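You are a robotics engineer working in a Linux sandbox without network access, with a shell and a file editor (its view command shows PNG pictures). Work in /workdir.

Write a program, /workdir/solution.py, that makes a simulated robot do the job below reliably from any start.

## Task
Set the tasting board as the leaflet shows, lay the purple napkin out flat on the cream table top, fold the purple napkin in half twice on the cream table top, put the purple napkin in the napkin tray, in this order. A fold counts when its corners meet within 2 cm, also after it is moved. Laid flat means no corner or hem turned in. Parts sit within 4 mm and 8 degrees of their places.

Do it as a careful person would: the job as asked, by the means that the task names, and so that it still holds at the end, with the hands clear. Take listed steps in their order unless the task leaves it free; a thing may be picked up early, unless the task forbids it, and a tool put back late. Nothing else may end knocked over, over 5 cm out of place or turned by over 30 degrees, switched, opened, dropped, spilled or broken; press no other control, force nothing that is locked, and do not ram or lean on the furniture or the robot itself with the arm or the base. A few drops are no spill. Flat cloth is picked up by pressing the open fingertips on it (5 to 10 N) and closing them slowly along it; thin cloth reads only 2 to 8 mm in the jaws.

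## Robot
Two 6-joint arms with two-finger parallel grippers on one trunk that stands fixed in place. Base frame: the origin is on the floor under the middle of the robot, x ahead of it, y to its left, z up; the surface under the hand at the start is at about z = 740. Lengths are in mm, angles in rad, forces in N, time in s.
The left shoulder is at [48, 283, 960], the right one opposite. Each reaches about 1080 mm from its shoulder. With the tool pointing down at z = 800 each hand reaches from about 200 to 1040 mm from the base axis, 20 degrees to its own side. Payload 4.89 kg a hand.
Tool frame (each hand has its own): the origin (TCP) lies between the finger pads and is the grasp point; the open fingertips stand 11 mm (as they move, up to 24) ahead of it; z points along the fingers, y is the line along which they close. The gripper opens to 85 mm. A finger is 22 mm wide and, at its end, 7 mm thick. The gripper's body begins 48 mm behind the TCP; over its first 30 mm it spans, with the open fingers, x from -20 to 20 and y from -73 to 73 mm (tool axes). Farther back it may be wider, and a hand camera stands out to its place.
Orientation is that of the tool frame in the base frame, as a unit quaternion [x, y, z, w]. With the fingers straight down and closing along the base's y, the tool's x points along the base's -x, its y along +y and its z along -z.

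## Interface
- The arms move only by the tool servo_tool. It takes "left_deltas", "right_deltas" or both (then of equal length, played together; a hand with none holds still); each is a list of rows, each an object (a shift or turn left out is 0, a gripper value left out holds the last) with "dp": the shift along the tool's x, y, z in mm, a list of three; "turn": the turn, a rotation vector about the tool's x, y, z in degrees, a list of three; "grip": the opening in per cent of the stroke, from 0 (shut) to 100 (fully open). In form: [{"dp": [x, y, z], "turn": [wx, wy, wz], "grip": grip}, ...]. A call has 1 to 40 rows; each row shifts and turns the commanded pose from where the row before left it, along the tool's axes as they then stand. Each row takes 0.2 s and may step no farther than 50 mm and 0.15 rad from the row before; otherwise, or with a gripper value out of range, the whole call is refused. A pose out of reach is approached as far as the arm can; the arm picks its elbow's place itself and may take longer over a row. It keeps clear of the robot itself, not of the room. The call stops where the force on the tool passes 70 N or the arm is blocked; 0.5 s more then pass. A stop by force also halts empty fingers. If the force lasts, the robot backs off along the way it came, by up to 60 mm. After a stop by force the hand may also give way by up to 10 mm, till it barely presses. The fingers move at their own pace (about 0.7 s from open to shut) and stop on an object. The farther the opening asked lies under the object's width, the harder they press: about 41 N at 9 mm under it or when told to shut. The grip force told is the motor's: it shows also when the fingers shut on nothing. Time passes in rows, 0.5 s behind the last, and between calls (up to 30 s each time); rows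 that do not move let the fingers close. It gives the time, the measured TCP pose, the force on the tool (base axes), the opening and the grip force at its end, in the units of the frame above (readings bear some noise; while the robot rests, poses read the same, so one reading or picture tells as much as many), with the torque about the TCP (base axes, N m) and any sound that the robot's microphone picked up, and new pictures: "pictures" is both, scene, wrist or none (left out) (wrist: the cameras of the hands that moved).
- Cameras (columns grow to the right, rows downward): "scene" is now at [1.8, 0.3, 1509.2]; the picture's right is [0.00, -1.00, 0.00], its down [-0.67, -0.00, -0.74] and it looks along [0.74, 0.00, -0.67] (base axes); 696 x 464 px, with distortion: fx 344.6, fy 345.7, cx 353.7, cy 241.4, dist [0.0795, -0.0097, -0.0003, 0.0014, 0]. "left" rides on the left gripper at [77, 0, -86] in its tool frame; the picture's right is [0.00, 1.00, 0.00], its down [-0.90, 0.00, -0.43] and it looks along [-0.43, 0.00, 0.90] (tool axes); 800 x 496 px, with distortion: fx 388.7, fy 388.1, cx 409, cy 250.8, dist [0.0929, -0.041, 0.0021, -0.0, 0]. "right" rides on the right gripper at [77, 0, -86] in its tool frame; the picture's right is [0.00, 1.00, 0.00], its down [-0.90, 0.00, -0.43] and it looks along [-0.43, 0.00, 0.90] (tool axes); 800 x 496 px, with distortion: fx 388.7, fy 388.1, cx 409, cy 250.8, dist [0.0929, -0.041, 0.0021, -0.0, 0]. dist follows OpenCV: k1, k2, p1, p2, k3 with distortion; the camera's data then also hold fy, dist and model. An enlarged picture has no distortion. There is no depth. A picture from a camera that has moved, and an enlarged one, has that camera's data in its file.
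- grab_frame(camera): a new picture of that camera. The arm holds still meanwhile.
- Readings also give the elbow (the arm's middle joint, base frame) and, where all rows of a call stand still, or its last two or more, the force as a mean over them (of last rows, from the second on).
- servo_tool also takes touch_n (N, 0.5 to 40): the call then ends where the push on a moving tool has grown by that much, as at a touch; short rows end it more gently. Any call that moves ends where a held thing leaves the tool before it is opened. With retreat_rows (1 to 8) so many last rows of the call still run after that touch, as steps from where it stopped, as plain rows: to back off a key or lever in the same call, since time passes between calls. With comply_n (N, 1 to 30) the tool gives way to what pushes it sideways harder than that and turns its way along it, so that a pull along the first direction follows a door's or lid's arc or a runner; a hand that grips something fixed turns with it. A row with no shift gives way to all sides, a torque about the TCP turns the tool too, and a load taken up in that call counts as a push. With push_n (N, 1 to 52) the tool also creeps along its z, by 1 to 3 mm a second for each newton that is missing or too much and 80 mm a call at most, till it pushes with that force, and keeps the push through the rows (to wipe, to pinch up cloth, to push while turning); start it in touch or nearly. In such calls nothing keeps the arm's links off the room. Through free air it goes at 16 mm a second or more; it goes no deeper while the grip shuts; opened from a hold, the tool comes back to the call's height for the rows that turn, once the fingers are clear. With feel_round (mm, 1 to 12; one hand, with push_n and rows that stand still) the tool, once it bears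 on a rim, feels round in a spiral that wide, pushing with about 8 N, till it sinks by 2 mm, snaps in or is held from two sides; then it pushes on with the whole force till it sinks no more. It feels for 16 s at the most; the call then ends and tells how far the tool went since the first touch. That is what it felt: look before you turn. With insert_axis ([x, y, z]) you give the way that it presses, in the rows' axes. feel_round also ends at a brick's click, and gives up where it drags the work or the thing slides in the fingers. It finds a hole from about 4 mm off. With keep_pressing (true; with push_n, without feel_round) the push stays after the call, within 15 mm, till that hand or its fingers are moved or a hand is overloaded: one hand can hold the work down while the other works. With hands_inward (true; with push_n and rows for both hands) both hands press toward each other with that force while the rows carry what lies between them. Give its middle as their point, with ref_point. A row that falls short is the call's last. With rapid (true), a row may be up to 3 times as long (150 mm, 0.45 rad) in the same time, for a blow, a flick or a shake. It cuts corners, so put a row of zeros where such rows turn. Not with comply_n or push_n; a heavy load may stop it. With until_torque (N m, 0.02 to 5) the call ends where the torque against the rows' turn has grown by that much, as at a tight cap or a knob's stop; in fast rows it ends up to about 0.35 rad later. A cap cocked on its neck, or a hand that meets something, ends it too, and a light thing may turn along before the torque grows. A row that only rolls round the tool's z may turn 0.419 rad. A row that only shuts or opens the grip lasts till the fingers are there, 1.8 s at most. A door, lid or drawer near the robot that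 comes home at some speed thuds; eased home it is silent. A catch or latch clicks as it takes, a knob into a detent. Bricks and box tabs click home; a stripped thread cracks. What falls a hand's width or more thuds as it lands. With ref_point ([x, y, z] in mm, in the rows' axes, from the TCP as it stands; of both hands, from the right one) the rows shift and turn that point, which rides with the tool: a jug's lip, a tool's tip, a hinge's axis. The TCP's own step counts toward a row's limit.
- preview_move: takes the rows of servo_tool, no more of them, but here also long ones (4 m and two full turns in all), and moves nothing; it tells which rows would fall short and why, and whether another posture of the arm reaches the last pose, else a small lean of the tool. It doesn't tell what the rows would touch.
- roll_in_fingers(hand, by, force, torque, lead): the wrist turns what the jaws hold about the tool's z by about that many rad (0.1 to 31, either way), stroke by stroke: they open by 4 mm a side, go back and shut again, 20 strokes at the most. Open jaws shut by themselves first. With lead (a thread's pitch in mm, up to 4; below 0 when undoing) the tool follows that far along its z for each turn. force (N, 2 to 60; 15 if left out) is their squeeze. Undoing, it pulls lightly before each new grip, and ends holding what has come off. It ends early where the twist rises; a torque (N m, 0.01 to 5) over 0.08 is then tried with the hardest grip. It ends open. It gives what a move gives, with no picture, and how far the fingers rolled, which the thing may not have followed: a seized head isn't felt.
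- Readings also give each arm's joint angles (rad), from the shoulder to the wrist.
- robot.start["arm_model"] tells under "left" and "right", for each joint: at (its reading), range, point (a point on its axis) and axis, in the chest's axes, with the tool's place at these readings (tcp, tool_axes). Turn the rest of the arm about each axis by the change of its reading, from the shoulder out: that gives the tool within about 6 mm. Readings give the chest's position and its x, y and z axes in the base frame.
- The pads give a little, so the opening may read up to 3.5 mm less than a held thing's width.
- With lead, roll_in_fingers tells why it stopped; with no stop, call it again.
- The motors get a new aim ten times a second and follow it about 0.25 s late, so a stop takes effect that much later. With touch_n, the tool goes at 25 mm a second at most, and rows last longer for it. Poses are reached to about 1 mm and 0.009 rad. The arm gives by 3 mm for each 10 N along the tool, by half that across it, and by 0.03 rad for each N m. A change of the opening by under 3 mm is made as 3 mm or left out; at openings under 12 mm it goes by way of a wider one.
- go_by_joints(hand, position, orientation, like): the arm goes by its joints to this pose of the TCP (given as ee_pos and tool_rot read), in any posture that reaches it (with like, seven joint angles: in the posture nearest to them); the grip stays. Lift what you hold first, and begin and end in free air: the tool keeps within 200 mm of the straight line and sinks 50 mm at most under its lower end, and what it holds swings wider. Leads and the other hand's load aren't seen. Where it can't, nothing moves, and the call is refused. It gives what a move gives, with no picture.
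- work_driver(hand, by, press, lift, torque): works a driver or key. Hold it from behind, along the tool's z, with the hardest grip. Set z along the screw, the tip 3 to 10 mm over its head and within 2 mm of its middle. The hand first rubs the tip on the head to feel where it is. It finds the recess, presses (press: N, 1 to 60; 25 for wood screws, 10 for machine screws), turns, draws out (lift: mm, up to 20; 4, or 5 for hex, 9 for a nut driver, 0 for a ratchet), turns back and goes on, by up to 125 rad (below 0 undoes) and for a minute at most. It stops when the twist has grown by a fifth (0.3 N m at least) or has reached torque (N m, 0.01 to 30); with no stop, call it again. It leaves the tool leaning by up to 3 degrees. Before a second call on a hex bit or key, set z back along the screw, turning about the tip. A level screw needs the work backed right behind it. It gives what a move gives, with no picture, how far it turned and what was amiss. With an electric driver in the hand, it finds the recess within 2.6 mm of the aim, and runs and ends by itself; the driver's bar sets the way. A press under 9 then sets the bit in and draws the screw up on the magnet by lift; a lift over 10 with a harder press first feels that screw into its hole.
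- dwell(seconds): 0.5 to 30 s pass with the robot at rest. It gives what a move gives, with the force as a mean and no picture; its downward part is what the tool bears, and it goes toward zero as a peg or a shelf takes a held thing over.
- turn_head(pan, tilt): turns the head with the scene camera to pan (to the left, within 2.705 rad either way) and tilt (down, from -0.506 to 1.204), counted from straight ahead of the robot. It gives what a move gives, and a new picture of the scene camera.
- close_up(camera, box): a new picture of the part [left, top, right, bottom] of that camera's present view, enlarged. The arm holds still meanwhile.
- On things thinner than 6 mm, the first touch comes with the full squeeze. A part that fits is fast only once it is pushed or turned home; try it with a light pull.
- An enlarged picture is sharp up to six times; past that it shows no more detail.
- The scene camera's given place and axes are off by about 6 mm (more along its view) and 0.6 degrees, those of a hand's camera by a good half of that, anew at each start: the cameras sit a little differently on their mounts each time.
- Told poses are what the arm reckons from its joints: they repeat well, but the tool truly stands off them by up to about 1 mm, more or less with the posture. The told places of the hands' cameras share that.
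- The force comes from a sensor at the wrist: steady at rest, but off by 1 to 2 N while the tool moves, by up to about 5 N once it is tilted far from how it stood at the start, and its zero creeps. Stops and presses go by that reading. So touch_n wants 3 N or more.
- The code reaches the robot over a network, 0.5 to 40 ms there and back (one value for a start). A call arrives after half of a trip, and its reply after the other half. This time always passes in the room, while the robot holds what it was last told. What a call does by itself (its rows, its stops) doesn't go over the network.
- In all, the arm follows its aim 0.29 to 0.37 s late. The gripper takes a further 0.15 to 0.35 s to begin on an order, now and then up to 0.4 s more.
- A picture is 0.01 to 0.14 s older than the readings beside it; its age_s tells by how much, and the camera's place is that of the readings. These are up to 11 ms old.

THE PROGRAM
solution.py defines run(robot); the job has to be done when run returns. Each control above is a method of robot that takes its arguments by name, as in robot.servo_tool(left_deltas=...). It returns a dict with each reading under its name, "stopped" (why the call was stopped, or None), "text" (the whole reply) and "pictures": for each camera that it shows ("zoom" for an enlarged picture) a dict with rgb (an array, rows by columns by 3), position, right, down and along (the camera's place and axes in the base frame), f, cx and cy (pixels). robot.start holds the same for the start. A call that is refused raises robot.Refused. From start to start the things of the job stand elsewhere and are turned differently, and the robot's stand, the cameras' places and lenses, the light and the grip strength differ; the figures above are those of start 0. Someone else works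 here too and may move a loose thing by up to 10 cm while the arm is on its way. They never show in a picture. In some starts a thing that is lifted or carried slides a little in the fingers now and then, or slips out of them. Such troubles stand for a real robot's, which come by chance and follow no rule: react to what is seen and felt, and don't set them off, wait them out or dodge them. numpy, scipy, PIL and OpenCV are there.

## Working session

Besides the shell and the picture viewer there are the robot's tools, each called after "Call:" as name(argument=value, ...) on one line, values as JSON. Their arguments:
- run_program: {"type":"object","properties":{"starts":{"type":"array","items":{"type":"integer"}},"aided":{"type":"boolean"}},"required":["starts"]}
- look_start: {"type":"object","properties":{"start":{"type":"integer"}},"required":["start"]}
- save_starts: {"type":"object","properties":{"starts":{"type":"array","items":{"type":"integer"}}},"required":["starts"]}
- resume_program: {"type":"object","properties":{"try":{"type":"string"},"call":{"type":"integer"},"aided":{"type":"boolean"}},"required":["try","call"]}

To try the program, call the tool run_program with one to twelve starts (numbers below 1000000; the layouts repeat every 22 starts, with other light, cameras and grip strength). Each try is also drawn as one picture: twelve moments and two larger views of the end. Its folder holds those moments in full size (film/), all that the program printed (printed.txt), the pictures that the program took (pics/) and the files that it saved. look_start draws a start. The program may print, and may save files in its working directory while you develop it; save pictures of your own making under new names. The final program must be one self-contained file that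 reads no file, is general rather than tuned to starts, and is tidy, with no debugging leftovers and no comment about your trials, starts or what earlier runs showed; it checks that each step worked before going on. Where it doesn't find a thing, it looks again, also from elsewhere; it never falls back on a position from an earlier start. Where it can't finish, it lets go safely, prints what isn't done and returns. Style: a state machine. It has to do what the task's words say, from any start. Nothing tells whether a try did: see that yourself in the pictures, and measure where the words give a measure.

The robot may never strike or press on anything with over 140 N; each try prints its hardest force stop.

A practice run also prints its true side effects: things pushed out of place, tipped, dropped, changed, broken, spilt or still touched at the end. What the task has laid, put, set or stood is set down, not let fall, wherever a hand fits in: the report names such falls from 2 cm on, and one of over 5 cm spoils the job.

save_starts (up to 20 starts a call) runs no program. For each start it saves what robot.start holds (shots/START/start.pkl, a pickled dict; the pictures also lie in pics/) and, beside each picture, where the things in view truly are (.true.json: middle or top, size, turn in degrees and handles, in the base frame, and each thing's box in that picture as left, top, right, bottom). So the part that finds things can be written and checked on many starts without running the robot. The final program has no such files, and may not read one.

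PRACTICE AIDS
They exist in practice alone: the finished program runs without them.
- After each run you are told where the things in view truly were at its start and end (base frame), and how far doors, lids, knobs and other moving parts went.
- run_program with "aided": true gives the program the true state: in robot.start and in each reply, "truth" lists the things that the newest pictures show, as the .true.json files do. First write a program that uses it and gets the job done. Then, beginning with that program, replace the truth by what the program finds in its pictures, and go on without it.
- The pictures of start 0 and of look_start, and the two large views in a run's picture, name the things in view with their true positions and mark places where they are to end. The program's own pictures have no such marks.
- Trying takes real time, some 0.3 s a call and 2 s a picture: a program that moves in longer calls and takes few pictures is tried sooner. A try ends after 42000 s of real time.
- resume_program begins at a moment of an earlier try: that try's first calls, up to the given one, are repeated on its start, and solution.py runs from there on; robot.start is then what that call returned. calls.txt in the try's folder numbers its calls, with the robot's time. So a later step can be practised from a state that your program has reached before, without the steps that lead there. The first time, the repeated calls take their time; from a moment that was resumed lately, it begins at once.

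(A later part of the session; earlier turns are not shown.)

```bash
cd /workdir; ls; ls dev runs | head -100; cat dev/base1.py; cat dev/cl6.py
```

```text
dev
pics
runs
shots
solution.py
start0
dev:
base0.py
base1.py
cl1.py
cl2.py
cl3.py
cl4.py
cl5.py
cl6.py
geo.py
layouts.py
room.py
sheet.py

runs:
002_start0
003_start0
004_start0
005_start1
005_start10
005_start14
005_start17
006_start17
006_start18
006_start5
007_start105
007_start127
007_start17
007_start39
007_start61
007_start83
008_start105
008_start127
008_start149
008_start17
008_start171
008_start193
008_start215
008_start39
008_start61
008_start83
009_start127
010_start215
011_start105
011_start127
011_start149
011_start17
011_start171
011_start39
011_start61
011_start83
012_start105
012_start127
012_start149
012_start17
012_start171
012_start39
012_start61
012_start83
import time
import numpy as np, cv2
from scipy.spatial.transform import Rotation as Rot
DOWN = Rot.from_quat([0,1,0,0])
SH={'left':np.array([60,420.]),'right':np.array([60,-420.])}
T0=time.time()
LOG=open('log.txt','w')
def log(*a): print(*a,file=LOG,flush=True)
log('begin',time.strftime('%H:%M:%S'))
def unit(v): v=np.asarray(v,float); return v/np.linalg.norm(v)
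def az(v): return np.degrees(np.arctan2(v[1],v[0]))
def wrap(a,m=360): return (a+m/2)%m-m/2
def down(yaw=0.0,tilt=0.0,toward=None):
    t=np.radians(yaw if toward is None else toward)
    return Rot.from_rotvec(np.radians(tilt)*np.array([np.sin(t),-np.cos(t),0]))*Rot.from_euler('z',yaw,degrees=True)*DOWN
def need_tilt(h,p):
    d=np.linalg.norm(np.asarray(p)[:2]-SH[h])
    for t in range(0,60):
        a=np.radians(t)
        if np.hypot(d-242*np.sin(a)-100*np.cos(a),p[2]+242*np.cos(a)-100*np.sin(a)-960)<805: break
    return t
def reach(h,p,yaw): return down(yaw,need_tilt(h,p),az(np.asarray(p)[:2]-SH[h]))
class Bot:
    def __init__(s,robot):
        s.r=robot; s.last=robot.start; s.cmd={h:s.pose(h) for h in SH}
    def pose(s,h): return np.array(s.last[h+'_ee_pos']),Rot.from_quat(s.last[h+'_tool_rot'])
    def call(s,rows,**kw):
        s.last=s.r.servo_tool(**{h+'_deltas':r for h,r in rows.items()},**kw)
        L=s.last
        log('t %.1f w %.0f'%(L['time_s'],time.time()-T0),*['%s %s F%s w%.1f g%.0f'%(h[0],L[h+'_ee_pos'],L[h+'_force'],L[h+'_grip_width'],L[h+'_grasp_force']) for h in rows],(L['stopped'] or '')[:50],[l[:120] for l in L['text'].split('\n') if 'reach' in l or 'clear' in l or 'short' in l] or '')
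        return L
    def go(s,paths,step=48,grip=None,**kw):
        """paths: hand -> list of (p,R)"""
        rows={h:[] for h in paths}
        for k in range(len(next(iter(paths.values())))):
            n=1; tg={}
            for h in paths:
                p0,R0=s.cmd[h]; p1,R1=paths[h][k]; p1=np.array(p1,float); R1=R0 if R1 is None else R1
                rv=(R0.inv()*R1).as_rotvec(); tg[h]=(p1,R1,rv)
                n=max(n,int(np.ceil(max(np.linalg.norm(p1-p0)/step,np.linalg.norm(rv)/0.145))))
            for h in paths:
                p0,R0=s.cmd[h]; p1,R1,rv=tg[h]
                for i in range(n):
                    row={'dp':(R0*Rot.from_rotvec(rv*i/n)).inv().apply((p1-p0)/n).tolist(),'turn':np.degrees(rv/n).tolist()}
                    if grip is not None: row['grip']=grip/0.85
                    rows[h].append(row)
                s.cmd[h]=(p1,R1)
        N=len(next(iter(rows.values())))
        for i in range(0,N,40):
            k=dict(kw)
            if i+40<N: k.pop('pictures',None)
            s.call({h:r[i:i+40] for h,r in rows.items()},**k)
        for h in paths:
            p,R=s.pose(h)
            if np.linalg.norm(p-s.cmd[h][0])>3 or (R.inv()*s.cmd[h][1]).magnitude()>0.03: s.cmd[h]=(p,R)
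        return s.last
    def move(s,h,p,R=None,**kw): return s.go({h:[(p,R)]},**kw)
    def truth(s,name):
        for t in s.last.get('truth',[]):
            if t['name']==name: return t
    def nap(s,tag=''):
        t=s.truth('purple napkin'); log('   NAP',tag,t and (t['own_corners'],t['lies_open'],t['top_z'])); return t and np.array(t['own_corners'])
    def pinch(s,spots,op=34,push=7,n=6,zc=741):
        """spots: hand -> (xy, yaw)"""
        paths={}
        for h,(xy,yaw) in spots.items():
            R=reach(h,[xy[0],xy[1],830],yaw); a=R.apply([0,0,1]); tip=np.array([xy[0],xy[1],zc])
            paths[h]=[(tip-24*a+[0,0,75],R),(tip-24*a+[0,0,8],R)]
        s.go(paths,grip=op)
        n=s.n; push=s.push
        s.call({h:[{}]*4+[{'dp':[0.02*(-1)**i,0,0],'grip':op/.85*(1-(i+1)/n)} for i in range(n)]+[{'dp':[0.02*(-1)**i,0,0]} for i in range(4)] for h in spots},push_n=push,pictures='wrist')
        for h in spots:
            p,R=s.pose(h); s.cmd[h]=(p+s.cmd[h][1].apply([0,0,4]),s.cmd[h][1])
        s.go({h:[(s.cmd[h][0]+[0,0,8],None),(s.cmd[h][0]+[0,0,30],None)] for h in spots},step=8)
        return {h:s.last[h+'_grip_width']>0.4 for h in spots}
    def release(s,hands,op=40,up=70):
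        s.call({h:[{'dp':[0,0,-.1],'grip':op/.85*(i+1)/3} for i in range(3)]+[{}] for h in hands})
        s.go({h:[(s.cmd[h][0]+[0,0,20],None),(s.cmd[h][0]+[0,0,up],None)] for h in hands},step=25)
PARK={'left':([560,380,1000],down(0)),'right':([560,-380,1000],down(0))}
SG={'left':1,'right':-1}
X=np.array([1.,0]); Y=np.array([0,1.])
def look(b,xy,tag):
    b.go({h:[PARK[h]] for h in SH},grip=85)
    b.go({'left':[([xy[0]-50,xy[1],1020],down(0))]},grip=85,pictures='wrist')
    return b.nap(tag)
def cyaw(d,pref): return pref+wrap(az(d)+90-pref,180)
def tipat(xy,z,R): return (np.array([xy[0],xy[1],z])-24*R.apply([0,0,1]),R)
def P(h,xy,z,yaw): return tipat(xy,z,reach(h,[xy[0],xy[1],z+24],yaw))
def rot2(v,a): a=np.radians(a); return np.array([v[0]*np.cos(a)-v[1]*np.sin(a),v[0]*np.sin(a)+v[1]*np.cos(a)])
def tip(b,h): p,R=b.pose(h); return p+24*R.apply([0,0,1])
def pinch(b,spots,push=12,lift=25):
    """spots: hand -> dict(c centre, n closing direction, pref yaw, op, tl, k shift share)"""
    paths={}; rows={}; yaws={}
    for h,s in spots.items():
        yaws[h]=cyaw(s['n'],s['pref']); R=down(yaws[h],s['tl'],az(s['n'])); op=s['op']
        paths[h]=[tipat(s['c'],815,R),tipat(s['c'],751,R)]
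        seq=[op,op*.7,max(op*.4,13),0]
        rows[h]=[{'grip':op/.85}]*2+[{'dp':(R.inv().apply([*(s['n']*(s.get('k',0)*(w0-w1)+.01)),0])*[1,1,0]).tolist(),'grip':w1/.85} for w0,w1 in zip(seq,seq[1:])]+[{'dp':[0.02*(-1)**i,0,0]} for i in range(4)]
    b.call({h:[{'grip':s['op']/.85}] for h,s in spots.items()})
    b.go(paths)
    b.call(rows,push_n=push)
    for h in spots:
        p,R=b.pose(h); b.cmd[h]=(p+b.cmd[h][1].apply([0,0,.3*push]),b.cmd[h][1])
    b.go({h:[tipat(tip(b,h),745,b.cmd[h][1]),tipat(tip(b,h),741+lift,b.cmd[h][1])] for h in spots},step=10,pictures='wrist'); b.nap('pinched')
    return yaws,{h:b.last[h+'_grip_width'] for h in spots}
def put_back(b,hs):
    b.go({h:[tipat(tip(b,h),748,b.cmd[h][1])] for h in hs}); b.call({h:[{'grip':45/.85}] for h in hs}); b.go({h:[(b.cmd[h][0]+[0,0,70],None)] for h in hs})
def lay(b,my,V):
    yaw2={}
    for h,i in(('right',2),('left',3)):
        for k in range(4):
            C=b.nap(); d=unit(np.array(b.truth('purple napkin')['centre'][:2])-C[i,:2]); a=V['a']
            yaw,w=pinch(b,{h:dict(c=C[i,:2]+d*(a-8)/2,n=d,pref=az(d)+SG[h]*-90+0.,op=a+8,tl=1.2)},push=16); e=np.linalg.norm(b.nap()[i]-tip(b,h)); log('FIRST',h,k,w[h],round(e))
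            if w[h]>1.2 and e<30: yaw2[h]=yaw[h]+wrap(-SG[h]*V['diag']-az(d)); break
            put_back(b,[h])
        else: return False
    log('yaw2',yaw2)
    xy={h:b.cmd[h][0][:2] for h in SH}; w=np.linalg.norm(xy['left']-xy['right'])/2
    b.go({h:[(b.cmd[h][0]+[0,0,70],None),P(h,[780,my+SG[h]*115],1065,yaw2[h]),P(h,[860,my+SG[h]*115],1065,yaw2[h])] for h in SH},step=45)
    b.go({h:[P(h,[860,my+SG[h]*140],1065,yaw2[h])] for h in SH},step=3,touch_n=3,pictures='scene'); b.nap('stretched')
    w=(b.pose('left')[0][1]-b.pose('right')[0][1])/2-4
    b.go({h:[P(h,[x,my+SG[h]*w],z,yaw2[h]) for x,z in [(925,1060),(920,1025),(675,790),(650,780),(652,744),(652-V['pull'],743)]] for h in SH},step=22,pictures='wrist'); b.nap('laid')
    if V['press']:
        b.call({h:[{}]*2+[{'dp':[0.02*(-1)**i,0,0],'grip':g/.85} for i,g in enumerate((15,25,35,45,45))] for h in SH},push_n=6)
        for h in SH: b.cmd[h]=(b.pose(h)[0]-[0,0,2],b.cmd[h][1])
    else: b.call({h:[{'grip':45/.85}] for h in SH})
    b.go({h:[(b.cmd[h][0]+[0,0,80],None)] for h in SH}); b.nap('released')
    return True
def drape(b,yaw,n,ends,d,tag,L,z0=740,wipe=25):
    """n: the present direction that is to become d"""
    up={}; paths={}; turn=wrap(az(d)-az(n),180); hz=z0+L+30+(z0>740)*20; y2={h:yaw[h]+turn for h in yaw}
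    for h in yaw:
        s=ends[h]-d*(L+wipe)
        up[h]=[tipat(tip(b,h),hz,down(yaw[h])),P(h,s,hz,y2[h])]
        paths[h]=[P(h,s,z0+L+3,y2[h]),P(h,s+d*(wipe*.8+5),z0+L-10,y2[h]),P(h,ends[h]-d*45,z0+50,y2[h]),tipat(ends[h],z0+12,down(y2[h],20,az(-d)))]
    b.go(up,step=25); b.r.dwell(seconds=1); b.call({h:[{}] for h in yaw},pictures='scene'); b.nap(tag+' hung')
    b.go(paths,step=20,pictures='wrist'); b.nap(tag+' held')
    b.call({h:[{'grip':26/.85}] for h in yaw})
    b.go({h:[(b.cmd[h][0]+[*(d*10),14],None),(b.cmd[h][0]+[*(d*14),70],None)] for h in yaw},step=12)
def errs(C,pairs): return [round(float(np.linalg.norm(C[i,:2]-C[j,:2]))) for i,j in pairs]
def I(a): return np.round(a).astype(int).tolist()
def run(robot):
    b=Bot(robot)
    rng=np.random.default_rng(int(robot.start['pictures']['scene']['rgb'].sum()))
    ch=lambda *x:x[rng.integers(len(x))]
    V=dict(a=ch(30,40),diag=ch(15,45),pull=ch(22,35),press=ch(0,1),tl2=ch(1.5,3),a2=ch(32,42),k2=ch(0,.5)); log('VAR',V); print(V)
    my=70
    if not lay(b,my,V): return
    C=look(b,[760,my],'flat'); op=b.truth('purple napkin')['lies_open']; e=errs(C,((0,1),(1,2),(2,3),(3,0))); print('flat',op,e,end=' ')
    if min(e)<240: return
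    for k in range(2):
        C=b.nap()[:,:2]; u=unit(C[0]-C[1]); n=np.array([-u[1],u[0]]); m=(C[0]+C[1])/2
        yaw,w=pinch(b,{'left':dict(c=C[0]+n*145-u*26,n=n,pref=-90,op=40,tl=0),'right':dict(c=C[1]+n*145+u*26,n=n,pref=90,op=40,tl=0)})
        if min(w.values())>1.2: break
        put_back(b,list(SH))
    g=np.linalg.norm(tip(b,'left')-tip(b,'right'))/2; mid=np.array([750,my+80.])
    b.go({h:[tipat(tip(b,h),900,down(yaw[h]))]+[tipat(mid+SG[h]*g*rot2(u,t),900,down(yaw[h]+t)) for t in np.linspace(0,wrap(0-az(u)),5)] for h in SH},step=35)
    t=wrap(0-az(u)); yaw={h:yaw[h]+t for h in SH}
    drape(b,yaw,Y,{h:np.array([750+SG[h]*g,my-70.]) for h in SH},-Y,'fold1',125)
    C=look(b,[740,my],'fold1'); e=errs(C,((0,3),(1,2))); print('f1',I(C[0]-C[3]),I(C[1]-C[2]))
    if max(e)>50: return
    for k in range(3):
        C=b.nap()[:,:2]; n=unit(C[1]+C[2]-C[0]-C[3]); u=np.array([-n[1],n[0]]); m=C.mean(0); a=V['a2']
        out=max(((C[0]+C[1])/2-m)@-u,((C[2]+C[3])/2-m)@-u); e=m-u*out
        yaw,w=pinch(b,{'left':dict(c=e+u*(a-7)/2,n=u,pref=0,op=a+7,tl=V['tl2'],k=V['k2']*0),'right':dict(c=m+u*(143-14),n=n,pref=90,op=44,tl=0)},push=20); print('w2',w,end=' ')
        if min(w.values())>1.2: break
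        put_back(b,list(SH))
    g=np.linalg.norm(tip(b,'left')-tip(b,'right'))/2
    drape(b,yaw,n,{h:np.array([670,my+SG[h]*g]) for h in SH},-X,'fold2',128)
    C=look(b,[720,my],'fold2'); print('f2',I((C-C.mean(0))[:,:2]))
    if np.ptp(C[:,:2],axis=0).max()>60: return
    tr=b.truth('napkin tray'); t=np.radians(tr['yaw']+90); d=-np.array([np.cos(t),np.sin(t)]); tc=np.array(tr.get('top',tr.get('centre'))[:2])
    m=C[:,:2].mean(0); e=np.array([m[0]-143,m[1]-72]); a=42
    yaw,w=pinch(b,{'left':dict(c=e+X*(a-14)/2,n=X,pref=-90,op=a+14,tl=3)},push=20); print('w4',w,end=' ')
    drape(b,yaw,-X,{'left':tc+d*55},d,'stow',125,745,10)
    C=look(b,tc,'stow'); print('st',I((C-C.mean(0))[:,:2]))
    log('end',time.strftime('%H:%M:%S'))
```

Call:
run_program(starts=[17,39,61,83,105,127,149,171], aided=true)

```text
start 17: the program ran to its end; ended at 126 s after 57 calls; force stops 0; side effects: none; picture: runs/013_start17/film.png
truly, at the start (base frame, mm): tasting board middle [1011.0, -95.0, 751.0], turned 77.0 degrees; tasting cup middle [771.0, -143.0, 759.0], turned 41.0 degrees; name sign middle [864.0, -375.0, 778.0], turned -96.0 degrees; tasting cup middle [661.0, -147.0, 759.0], turned -89.0 degrees; name sign middle [858.0, -434.0, 778.0], turned -96.0 degrees; tasting cup middle [695.0, -418.0, 759.0], turned -67.0 degrees; name sign middle [876.0, -255.0, 778.0], turned -96.0 degrees; tasting cup middle [656.0, -278.0, 759.0], turned 145.0 degrees; name sign middle [870.0, -315.0, 778.0], turned -96.0 degrees; purple napkin middle [732.0, 56.0, 756.0], its own corners [[836.0, 76.0, 741.0], [828.0, -16.0, 741.0], [683.0, -28.0, 742.0], [718.0, 160.0, 741.0]], 35% lying open; cream table top top [860.0, 0.0, 740.0], turned -90.0 degrees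; napkin tray top [768.0, 345.0, 745.0], turned -82.0 degrees; sign holder middle [867.0, -345.0, 748.0], turned -96.0 degrees; napkin tray middle [768.0, 345.0, 750.0], turned -82.0 degrees
truly, at the end (base frame, mm): tasting board middle [1011.0, -95.0, 751.0], turned 77.0 degrees; tasting cup middle [771.0, -143.0, 759.0], turned 41.0 degrees; name sign middle [864.0, -375.0, 778.0], turned -96.0 degrees; tasting cup middle [661.0, -147.0, 759.0], turned -89.0 degrees; name sign middle [858.0, -434.0, 778.0], turned -96.0 degrees; tasting cup middle [695.0, -418.0, 759.0], turned -67.0 degrees; name sign middle [876.0, -255.0, 778.0], turned -96.0 degrees; tasting cup middle [656.0, -278.0, 759.0], turned 145.0 degrees; name sign middle [870.0, -315.0, 778.0], turned -96.0 degrees; purple napkin middle [738.0, 66.0, 744.0], its own corners [[886.0, 137.0, 741.0], [601.0, 110.0, 741.0], [581.0, 121.0, 746.0], [873.0, 135.0, 742.0]], 49% lying open; cream table top top [860.0, 0.0, 740.0], turned -90.0 degrees; napkin tray top [768.0, 346.0, 745.0], turned -82.0 degrees; napkin tray middle [768.0, 346.0, 750.0], turned -82.0 degrees; sign holder middle [867.0, -345.0, 748.0], turned -96.0 degrees; leaflet middle [1269.0, 0.0, 933.0], turned -90.0 degrees
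{'a': 30, 'diag': 45, 'pull': 22, 'press': 1, 'tl2': 1.5, 'a2': 42, 'k2': 0}
flat 0.94 [288, 261, 287, 271] f1 [13, 2, -1] [20, -11, -5]
w2 {'left': 0.0, 'right': 0.0} w2 {'left': 0.0, 'right': 0.0} w2 {'left': 0.0, 'right': 0.0} f2 [[151, 11], [-134, -16], [-154, -5], [138, 9]]

start 39: the program ran to its end; ended at 139 s after 47 calls; force stops 0; side effects: none; picture: runs/013_start39/film.png
truly, at the start (base frame, mm): tasting board middle [1011.0, -95.0, 751.0], turned 77.0 degrees; tasting cup middle [771.0, -144.0, 759.0], turned 41.0 degrees; name sign middle [864.0, -375.0, 778.0], turned -96.0 degrees; tasting cup middle [661.0, -147.0, 759.0], turned -89.0 degrees; name sign middle [857.0, -435.0, 778.0], turned -96.0 degrees; tasting cup middle [694.0, -418.0, 759.0], turned -67.0 degrees; name sign middle [876.0, -256.0, 778.0], turned -96.0 degrees; tasting cup middle [656.0, -278.0, 759.0], turned 145.0 degrees; name sign middle [870.0, -315.0, 778.0], turned -96.0 degrees; purple napkin middle [732.0, 55.0, 756.0], its own corners [[836.0, 75.0, 741.0], [828.0, -16.0, 741.0], [683.0, -28.0, 742.0], [718.0, 160.0, 741.0]], 35% lying open; cream table top top [860.0, 0.0, 740.0], turned -90.0 degrees; napkin tray top [768.0, 344.0, 745.0], turned -82.0 degrees; sign holder middle [867.0, -345.0, 748.0], turned -96.0 degrees
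truly, at the end (base frame, mm): tasting board middle [1011.0, -95.0, 751.0], turned 77.0 degrees; tasting cup middle [771.0, -144.0, 759.0], turned 41.0 degrees; name sign middle [864.0, -375.0, 778.0], turned -96.0 degrees; tasting cup middle [661.0, -147.0, 759.0], turned -89.0 degrees; name sign middle [857.0, -435.0, 778.0], turned -96.0 degrees; tasting cup middle [694.0, -418.0, 759.0], turned -67.0 degrees; name sign middle [876.0, -256.0, 778.0], turned -96.0 degrees; tasting cup middle [656.0, -278.0, 759.0], turned 145.0 degrees; name sign middle [870.0, -315.0, 778.0], turned -96.0 degrees; purple napkin middle [714.0, 93.0, 748.0], its own corners [[805.0, 152.0, 741.0], [737.0, 160.0, 741.0], [713.0, 169.0, 745.0], [799.0, 155.0, 744.0]], 28% lying open; cream table top top [860.0, 0.0, 740.0], turned -90.0 degrees; napkin tray top [768.0, 344.0, 745.0], turned -82.0 degrees; napkin tray middle [768.0, 344.0, 750.0], turned -82.0 degrees; sign holder middle [867.0, -345.0, 748.0], turned -96.0 degrees
{'a': 40, 'diag': 45, 'pull': 35, 'press': 1, 'tl2': 3, 'a2': 42, 'k2': 0.5}
flat 0.93 [289, 259, 278, 287] f1 [7, 0, -2] [5, 1, -5]
w2 {'left': 10.8, 'right': 2.4} f2 [[42, -7], [-26, 1], [-50, 10], [36, -4]]

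start 61: the program ran to its end; ended at 46 s after 15 calls; force stops 0; side effects: none; picture: runs/013_start61/film.png
truly, at the start (base frame, mm): tasting board middle [1011.0, -95.0, 751.0], turned 77.0 degrees; tasting cup middle [771.0, -144.0, 759.0], turned 41.0 degrees; name sign middle [864.0, -375.0, 778.0], turned -96.0 degrees; tasting cup middle [661.0, -147.0, 759.0], turned -89.0 degrees; name sign middle [857.0, -435.0, 778.0], turned -96.0 degrees; tasting cup middle [694.0, -418.0, 759.0], turned -67.0 degrees; name sign middle [876.0, -256.0, 778.0], turned -96.0 degrees; tasting cup middle [656.0, -278.0, 759.0], turned 145.0 degrees; name sign middle [870.0, -315.0, 778.0], turned -96.0 degrees; purple napkin middle [732.0, 55.0, 756.0], its own corners [[836.0, 75.0, 741.0], [828.0, -16.0, 741.0], [683.0, -28.0, 742.0], [718.0, 160.0, 741.0]], 35% lying open; cream table top top [860.0, 0.0, 740.0], turned -90.0 degrees; napkin tray top [768.0, 344.0, 745.0], turned -82.0 degrees; sign holder middle [867.0, -345.0, 748.0], turned -96.0 degrees
truly, at the end (base frame, mm): tasting board middle [1011.0, -95.0, 751.0], turned 77.0 degrees; tasting cup middle [771.0, -144.0, 759.0], turned 41.0 degrees; name sign middle [864.0, -375.0, 778.0], turned -96.0 degrees; tasting cup middle [661.0, -147.0, 759.0], turned -89.0 degrees; name sign middle [857.0, -435.0, 778.0], turned -96.0 degrees; tasting cup middle [694.0, -418.0, 759.0], turned -67.0 degrees; name sign middle [876.0, -256.0, 778.0], turned -96.0 degrees; tasting cup middle [656.0, -278.0, 759.0], turned 145.0 degrees; name sign middle [870.0, -315.0, 778.0], turned -96.0 degrees; purple napkin middle [727.0, 68.0, 743.0], its own corners [[883.0, 206.0, 741.0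], [824.0, -76.0, 741.0], [605.0, -73.0, 741.0], [600.0, 197.0, 741.0]], 85% lying open; cream table top top [860.0, 0.0, 740.0], turned -90.0 degrees; napkin tray top [768.0, 344.0, 745.0], turned -82.0 degrees; napkin tray middle [768.0, 344.0, 750.0], turned -82.0 degrees; sign holder middle [867.0, -345.0, 748.0], turned -96.0 degrees
{'a': 30, 'diag': 15, 'pull': 35, 'press': 0, 'tl2': 1.5, 'a2': 32, 'k2': 0.5}
flat 0.85 [288, 219, 270, 283]

start 83: the program ran to its end; ended at 107 s after 35 calls; force stops 0; side effects: none; picture: runs/013_start83/film.png
truly, at the start (base frame, mm): tasting board middle [1011.0, -95.0, 751.0], turned 77.0 degrees; tasting cup middle [771.0, -144.0, 759.0], turned 41.0 degrees; name sign middle [864.0, -375.0, 778.0], turned -96.0 degrees; tasting cup middle [661.0, -147.0, 759.0], turned -89.0 degrees; name sign middle [857.0, -435.0, 778.0], turned -96.0 degrees; tasting cup middle [694.0, -418.0, 759.0], turned -67.0 degrees; name sign middle [876.0, -256.0, 778.0], turned -96.0 degrees; tasting cup middle [656.0, -278.0, 759.0], turned 145.0 degrees; name sign middle [870.0, -315.0, 778.0], turned -96.0 degrees; purple napkin middle [732.0, 55.0, 756.0], its own corners [[836.0, 75.0, 741.0], [828.0, -16.0, 741.0], [683.0, -28.0, 742.0], [718.0, 160.0, 741.0]], 35% lying open; cream table top top [860.0, 0.0, 740.0], turned -90.0 degrees; napkin tray top [768.0, 344.0, 745.0], turned -82.0 degrees; sign holder middle [867.0, -345.0, 748.0], turned -96.0 degrees; napkin tray middle [768.0, 344.0, 750.0], turned -82.0 degrees
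truly, at the end (base frame, mm): tasting board middle [1011.0, -95.0, 751.0], turned 77.0 degrees; tasting cup middle [771.0, -144.0, 759.0], turned 41.0 degrees; name sign middle [864.0, -375.0, 778.0], turned -96.0 degrees; tasting cup middle [661.0, -147.0, 759.0], turned -89.0 degrees; name sign middle [857.0, -435.0, 778.0], turned -96.0 degrees; tasting cup middle [694.0, -418.0, 759.0], turned -67.0 degrees; name sign middle [876.0, -256.0, 778.0], turned -96.0 degrees; tasting cup middle [656.0, -278.0, 759.0], turned 145.0 degrees; name sign middle [870.0, -315.0, 778.0], turned -96.0 degrees; purple napkin middle [740.0, 68.0, 742.0], its own corners [[896.0, 80.0, 741.0], [607.0, 96.0, 740.0], [581.0, 120.0, 741.0], [876.0, 142.0, 741.0]], 48% lying open; cream table top top [860.0, 0.0, 740.0], turned -90.0 degrees; napkin tray top [768.0, 344.0, 745.0], turned -82.0 degrees; napkin tray middle [768.0, 344.0, 750.0], turned -82.0 degrees; sign holder middle [867.0, -345.0, 748.0], turned -96.0 degrees
{'a': 40, 'diag': 15, 'pull': 22, 'press': 0, 'tl2': 3, 'a2': 32, 'k2': 0}
flat 0.95 [289, 271, 284, 290] f1 [20, -62, 0] [26, -24, -1]

start 105: the program ran to its end; ended at 49 s after 15 calls; force stops 0; side effects: none; picture: runs/013_start105/film.png
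truly, at the start (base frame, mm): tasting board middle [1011.0, -95.0, 751.0], turned 77.0 degrees; tasting cup middle [771.0, -143.0, 759.0], turned 41.0 degrees; name sign middle [864.0, -375.0, 778.0], turned -96.0 degrees; tasting cup middle [661.0, -147.0, 759.0], turned -89.0 degrees; name sign middle [858.0, -434.0, 778.0], turned -96.0 degrees; tasting cup middle [695.0, -418.0, 759.0], turned -67.0 degrees; name sign middle [876.0, -255.0, 778.0], turned -96.0 degrees; tasting cup middle [656.0, -278.0, 759.0], turned 145.0 degrees; name sign middle [870.0, -315.0, 778.0], turned -96.0 degrees; purple napkin middle [732.0, 56.0, 756.0], its own corners [[836.0, 76.0, 741.0], [828.0, -16.0, 741.0], [683.0, -28.0, 742.0], [718.0, 160.0, 741.0]], 35% lying open; cream table top top [860.0, 0.0, 740.0], turned -90.0 degrees; napkin tray top [768.0, 345.0, 745.0], turned -82.0 degrees; napkin tray middle [768.0, 345.0, 750.0], turned -82.0 degrees
truly, at the end (base frame, mm): tasting board middle [1011.0, -95.0, 751.0], turned 77.0 degrees; tasting cup middle [771.0, -143.0, 759.0], turned 41.0 degrees; name sign middle [864.0, -375.0, 778.0], turned -96.0 degrees; tasting cup middle [661.0, -147.0, 759.0], turned -89.0 degrees; name sign middle [858.0, -434.0, 778.0], turned -96.0 degrees; tasting cup middle [695.0, -418.0, 759.0], turned -67.0 degrees; name sign middle [876.0, -255.0, 778.0], turned -96.0 degrees; tasting cup middle [656.0, -278.0, 759.0], turned 145.0 degrees; name sign middle [870.0, -315.0, 778.0], turned -96.0 degrees; purple napkin middle [731.0, 75.0, 742.0], its own corners [[882.0, 219.0, 741.0], [859.0, -70.0, 741.0], [622.0, -74.0, 741.0], [594.0, 213.0, 747.0]], 90% lying open; cream table top top [860.0, 0.0, 740.0], turned -90.0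 degrees; napkin tray top [768.0, 345.0, 745.0], turned -82.0 degrees; napkin tray middle [768.0, 345.0, 750.0], turned -82.0 degrees; sign holder middle [867.0, -345.0, 748.0], turned -96.0 degrees
{'a': 40, 'diag': 15, 'pull': 22, 'press': 0, 'tl2': 3, 'a2': 42, 'k2': 0}
flat 0.9 [290, 237, 288, 288]

start 127: the program ran to its end; ended at 137 s after 47 calls; force stops 0; side effects: none; picture: runs/013_start127/film.png
truly, at the start (base frame, mm): tasting board middle [1011.0, -95.0, 751.0], turned 77.0 degrees; tasting cup middle [771.0, -144.0, 759.0], turned 41.0 degrees; name sign middle [864.0, -375.0, 778.0], turned -96.0 degrees; tasting cup middle [661.0, -147.0, 759.0], turned -89.0 degrees; name sign middle [857.0, -435.0, 778.0], turned -96.0 degrees; tasting cup middle [694.0, -418.0, 759.0], turned -67.0 degrees; name sign middle [876.0, -256.0, 778.0], turned -96.0 degrees; tasting cup middle [656.0, -278.0, 759.0], turned 145.0 degrees; name sign middle [870.0, -315.0, 778.0], turned -96.0 degrees; purple napkin middle [732.0, 55.0, 756.0], its own corners [[836.0, 75.0, 741.0], [828.0, -16.0, 741.0], [683.0, -28.0, 742.0], [718.0, 160.0, 741.0]], 35% lying open; cream table top top [860.0, 0.0, 740.0], turned -90.0 degrees; napkin tray top [768.0, 344.0, 745.0], turned -82.0 degrees; napkin tray middle [768.0, 344.0, 750.0], turned -82.0 degrees
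truly, at the end (base frame, mm): tasting board middle [1011.0, -95.0, 751.0], turned 77.0 degrees; tasting cup middle [771.0, -144.0, 759.0], turned 41.0 degrees; name sign middle [864.0, -375.0, 778.0], turned -96.0 degrees; tasting cup middle [661.0, -147.0, 759.0], turned -89.0 degrees; name sign middle [857.0, -435.0, 778.0], turned -96.0 degrees; tasting cup middle [694.0, -418.0, 759.0], turned -67.0 degrees; name sign middle [876.0, -256.0, 778.0], turned -96.0 degrees; tasting cup middle [656.0, -278.0, 759.0], turned 145.0 degrees; name sign middle [870.0, -315.0, 778.0], turned -96.0 degrees; purple napkin middle [713.0, 87.0, 746.0], its own corners [[796.0, 162.0, 741.0], [745.0, 161.0, 741.0], [723.0, 176.0, 744.0], [799.0, 152.0, 743.0]], 29% lying open; cream table top top [860.0, 0.0, 740.0], turned -90.0 degrees; napkin tray top [768.0, 344.0, 745.0], turned -82.0 degrees; sign holder middle [867.0, -345.0, 748.0], turned -96.0 degrees; napkin tray middle [768.0, 344.0, 750.0], turned -82.0 degrees
{'a': 30, 'diag': 15, 'pull': 35, 'press': 1, 'tl2': 1.5, 'a2': 42, 'k2': 0}
flat 0.95 [288, 273, 289, 277] f1 [-1, 24, -1] [6, -1, -2]
w2 {'left': 3.1, 'right': 3.1} f2 [[30, -1], [-21, -2], [-43, 13], [33, -11]]

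start 149: the program ran to its end; ended at 87 s after 28 calls; force stops 0; side effects: none; picture: runs/013_start149/film.png
truly, at the start (base frame, mm): tasting board middle [1011.0, -95.0, 751.0], turned 77.0 degrees; tasting cup middle [771.0, -143.0, 759.0], turned 41.0 degrees; name sign middle [864.0, -375.0, 778.0], turned -96.0 degrees; tasting cup middle [661.0, -147.0, 759.0], turned -89.0 degrees; name sign middle [858.0, -434.0, 778.0], turned -96.0 degrees; tasting cup middle [695.0, -418.0, 759.0], turned -67.0 degrees; name sign middle [876.0, -255.0, 778.0], turned -96.0 degrees; tasting cup middle [656.0, -278.0, 759.0], turned 145.0 degrees; name sign middle [870.0, -315.0, 778.0], turned -96.0 degrees; purple napkin middle [732.0, 56.0, 756.0], its own corners [[836.0, 76.0, 741.0], [828.0, -16.0, 741.0], [683.0, -28.0, 742.0], [718.0, 160.0, 741.0]], 35% lying open; cream table top top [860.0, 0.0, 740.0], turned -90.0 degrees; napkin tray top [768.0, 345.0, 745.0], turned -82.0 degrees; sign holder middle [867.0, -345.0, 748.0], turned -96.0 degrees; napkin tray middle [768.0, 345.0, 750.0], turned -82.0 degrees
truly, at the end (base frame, mm): tasting board middle [1011.0, -95.0, 751.0], turned 77.0 degrees; tasting cup middle [771.0, -143.0, 759.0], turned 41.0 degrees; name sign middle [864.0, -375.0, 778.0], turned -96.0 degrees; tasting cup middle [661.0, -147.0, 759.0], turned -89.0 degrees; name sign middle [858.0, -434.0, 778.0], turned -96.0 degrees; tasting cup middle [695.0, -418.0, 759.0], turned -67.0 degrees; name sign middle [876.0, -255.0, 778.0], turned -96.0 degrees; tasting cup middle [656.0, -278.0, 759.0], turned 145.0 degrees; name sign middle [870.0, -315.0, 778.0], turned -96.0 degrees; purple napkin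 middle [740.0, 65.0, 744.0], its own corners [[893.0, 107.0, 741.0], [617.0, 60.0, 741.0], [583.0, 121.0, 741.0], [873.0, 127.0, 745.0]], 48% lying open; cream table top top [860.0, 0.0, 740.0], turned -90.0 degrees; napkin tray top [768.0, 345.0, 745.0], turned -82.0 degrees; napkin tray middle [768.0, 345.0, 750.0], turned -82.0 degrees; sign holder middle [867.0, -345.0, 748.0], turned -96.0 degrees
{'a': 30, 'diag': 15, 'pull': 35, 'press': 1, 'tl2': 3, 'a2': 32, 'k2': 0}
flat 0.95 [287, 275, 287, 270] f1 [20, -20, -4] [34, -61, 0]

start 171: the program ran to its end; ended at 154 s after 54 calls; force stops 0; side effects: none; picture: runs/013_start171/film.png
truly, at the start (base frame, mm): tasting board middle [1011.0, -95.0, 751.0], turned 77.0 degrees; tasting cup middle [771.0, -143.0, 759.0], turned 41.0 degrees; name sign middle [864.0, -375.0, 778.0], turned -96.0 degrees; tasting cup middle [661.0, -147.0, 759.0], turned -89.0 degrees; name sign middle [858.0, -434.0, 778.0], turned -96.0 degrees; tasting cup middle [695.0, -418.0, 759.0], turned -67.0 degrees; name sign middle [876.0, -255.0, 778.0], turned -96.0 degrees; tasting cup middle [656.0, -278.0, 759.0], turned 145.0 degrees; name sign middle [870.0, -315.0, 778.0], turned -96.0 degrees; purple napkin middle [732.0, 56.0, 756.0], its own corners [[836.0, 76.0, 741.0], [828.0, -16.0, 741.0], [683.0, -28.0, 742.0], [718.0, 160.0, 741.0]], 35% lying open; cream table top top [860.0, 0.0, 740.0], turned -90.0 degrees; napkin tray top [768.0, 345.0, 745.0], turned -82.0 degrees; napkin tray middle [768.0, 345.0, 750.0], turned -82.0 degrees; sign holder middle [867.0, -345.0, 748.0], turned -96.0 degrees
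truly, at the end (base frame, mm): tasting board middle [1011.0, -95.0, 751.0], turned 77.0 degrees; tasting cup middle [771.0, -143.0, 759.0], turned 41.0 degrees; name sign middle [864.0, -375.0, 778.0], turned -96.0 degrees; tasting cup middle [661.0, -147.0, 759.0], turned -89.0 degrees; name sign middle [858.0, -434.0, 778.0], turned -96.0 degrees; tasting cup middle [695.0, -418.0, 759.0], turned -67.0 degrees; name sign middle [876.0, -255.0, 778.0], turned -96.0 degrees; tasting cup middle [656.0, -278.0, 759.0], turned 145.0 degrees; name sign middle [870.0, -315.0, 778.0], turned -96.0 degrees; purple napkin middle [729.0, 59.0, 753.0], its own corners [[797.0, 86.0, 741.0], [787.0, 34.0, 740.0], [772.0, 136.0, 747.0], [773.0, 119.0, 741.0]], 26% lying open; cream table top top [860.0, 0.0, 740.0], turned -90.0 degrees; napkin tray top [787.0, 344.0, 745.0], turned -83.0 degrees; sign holder middle [867.0, -345.0, 748.0], turned -96.0 degrees; napkin tray middle [787.0, 344.0, 750.0], turned -83.0 degrees
{'a': 30, 'diag': 45, 'pull': 35, 'press': 1, 'tl2': 1.5, 'a2': 32, 'k2': 0}
flat 0.93 [289, 259, 285, 270] f1 [22, -29, 0] [40, -21, -4]
w2 {'left': 2.0, 'right': 0.0} w2 {'left': 1.7, 'right': 2.5} f2 [[15, -8], [5, -60], [-10, 42], [-9, 25]]
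```

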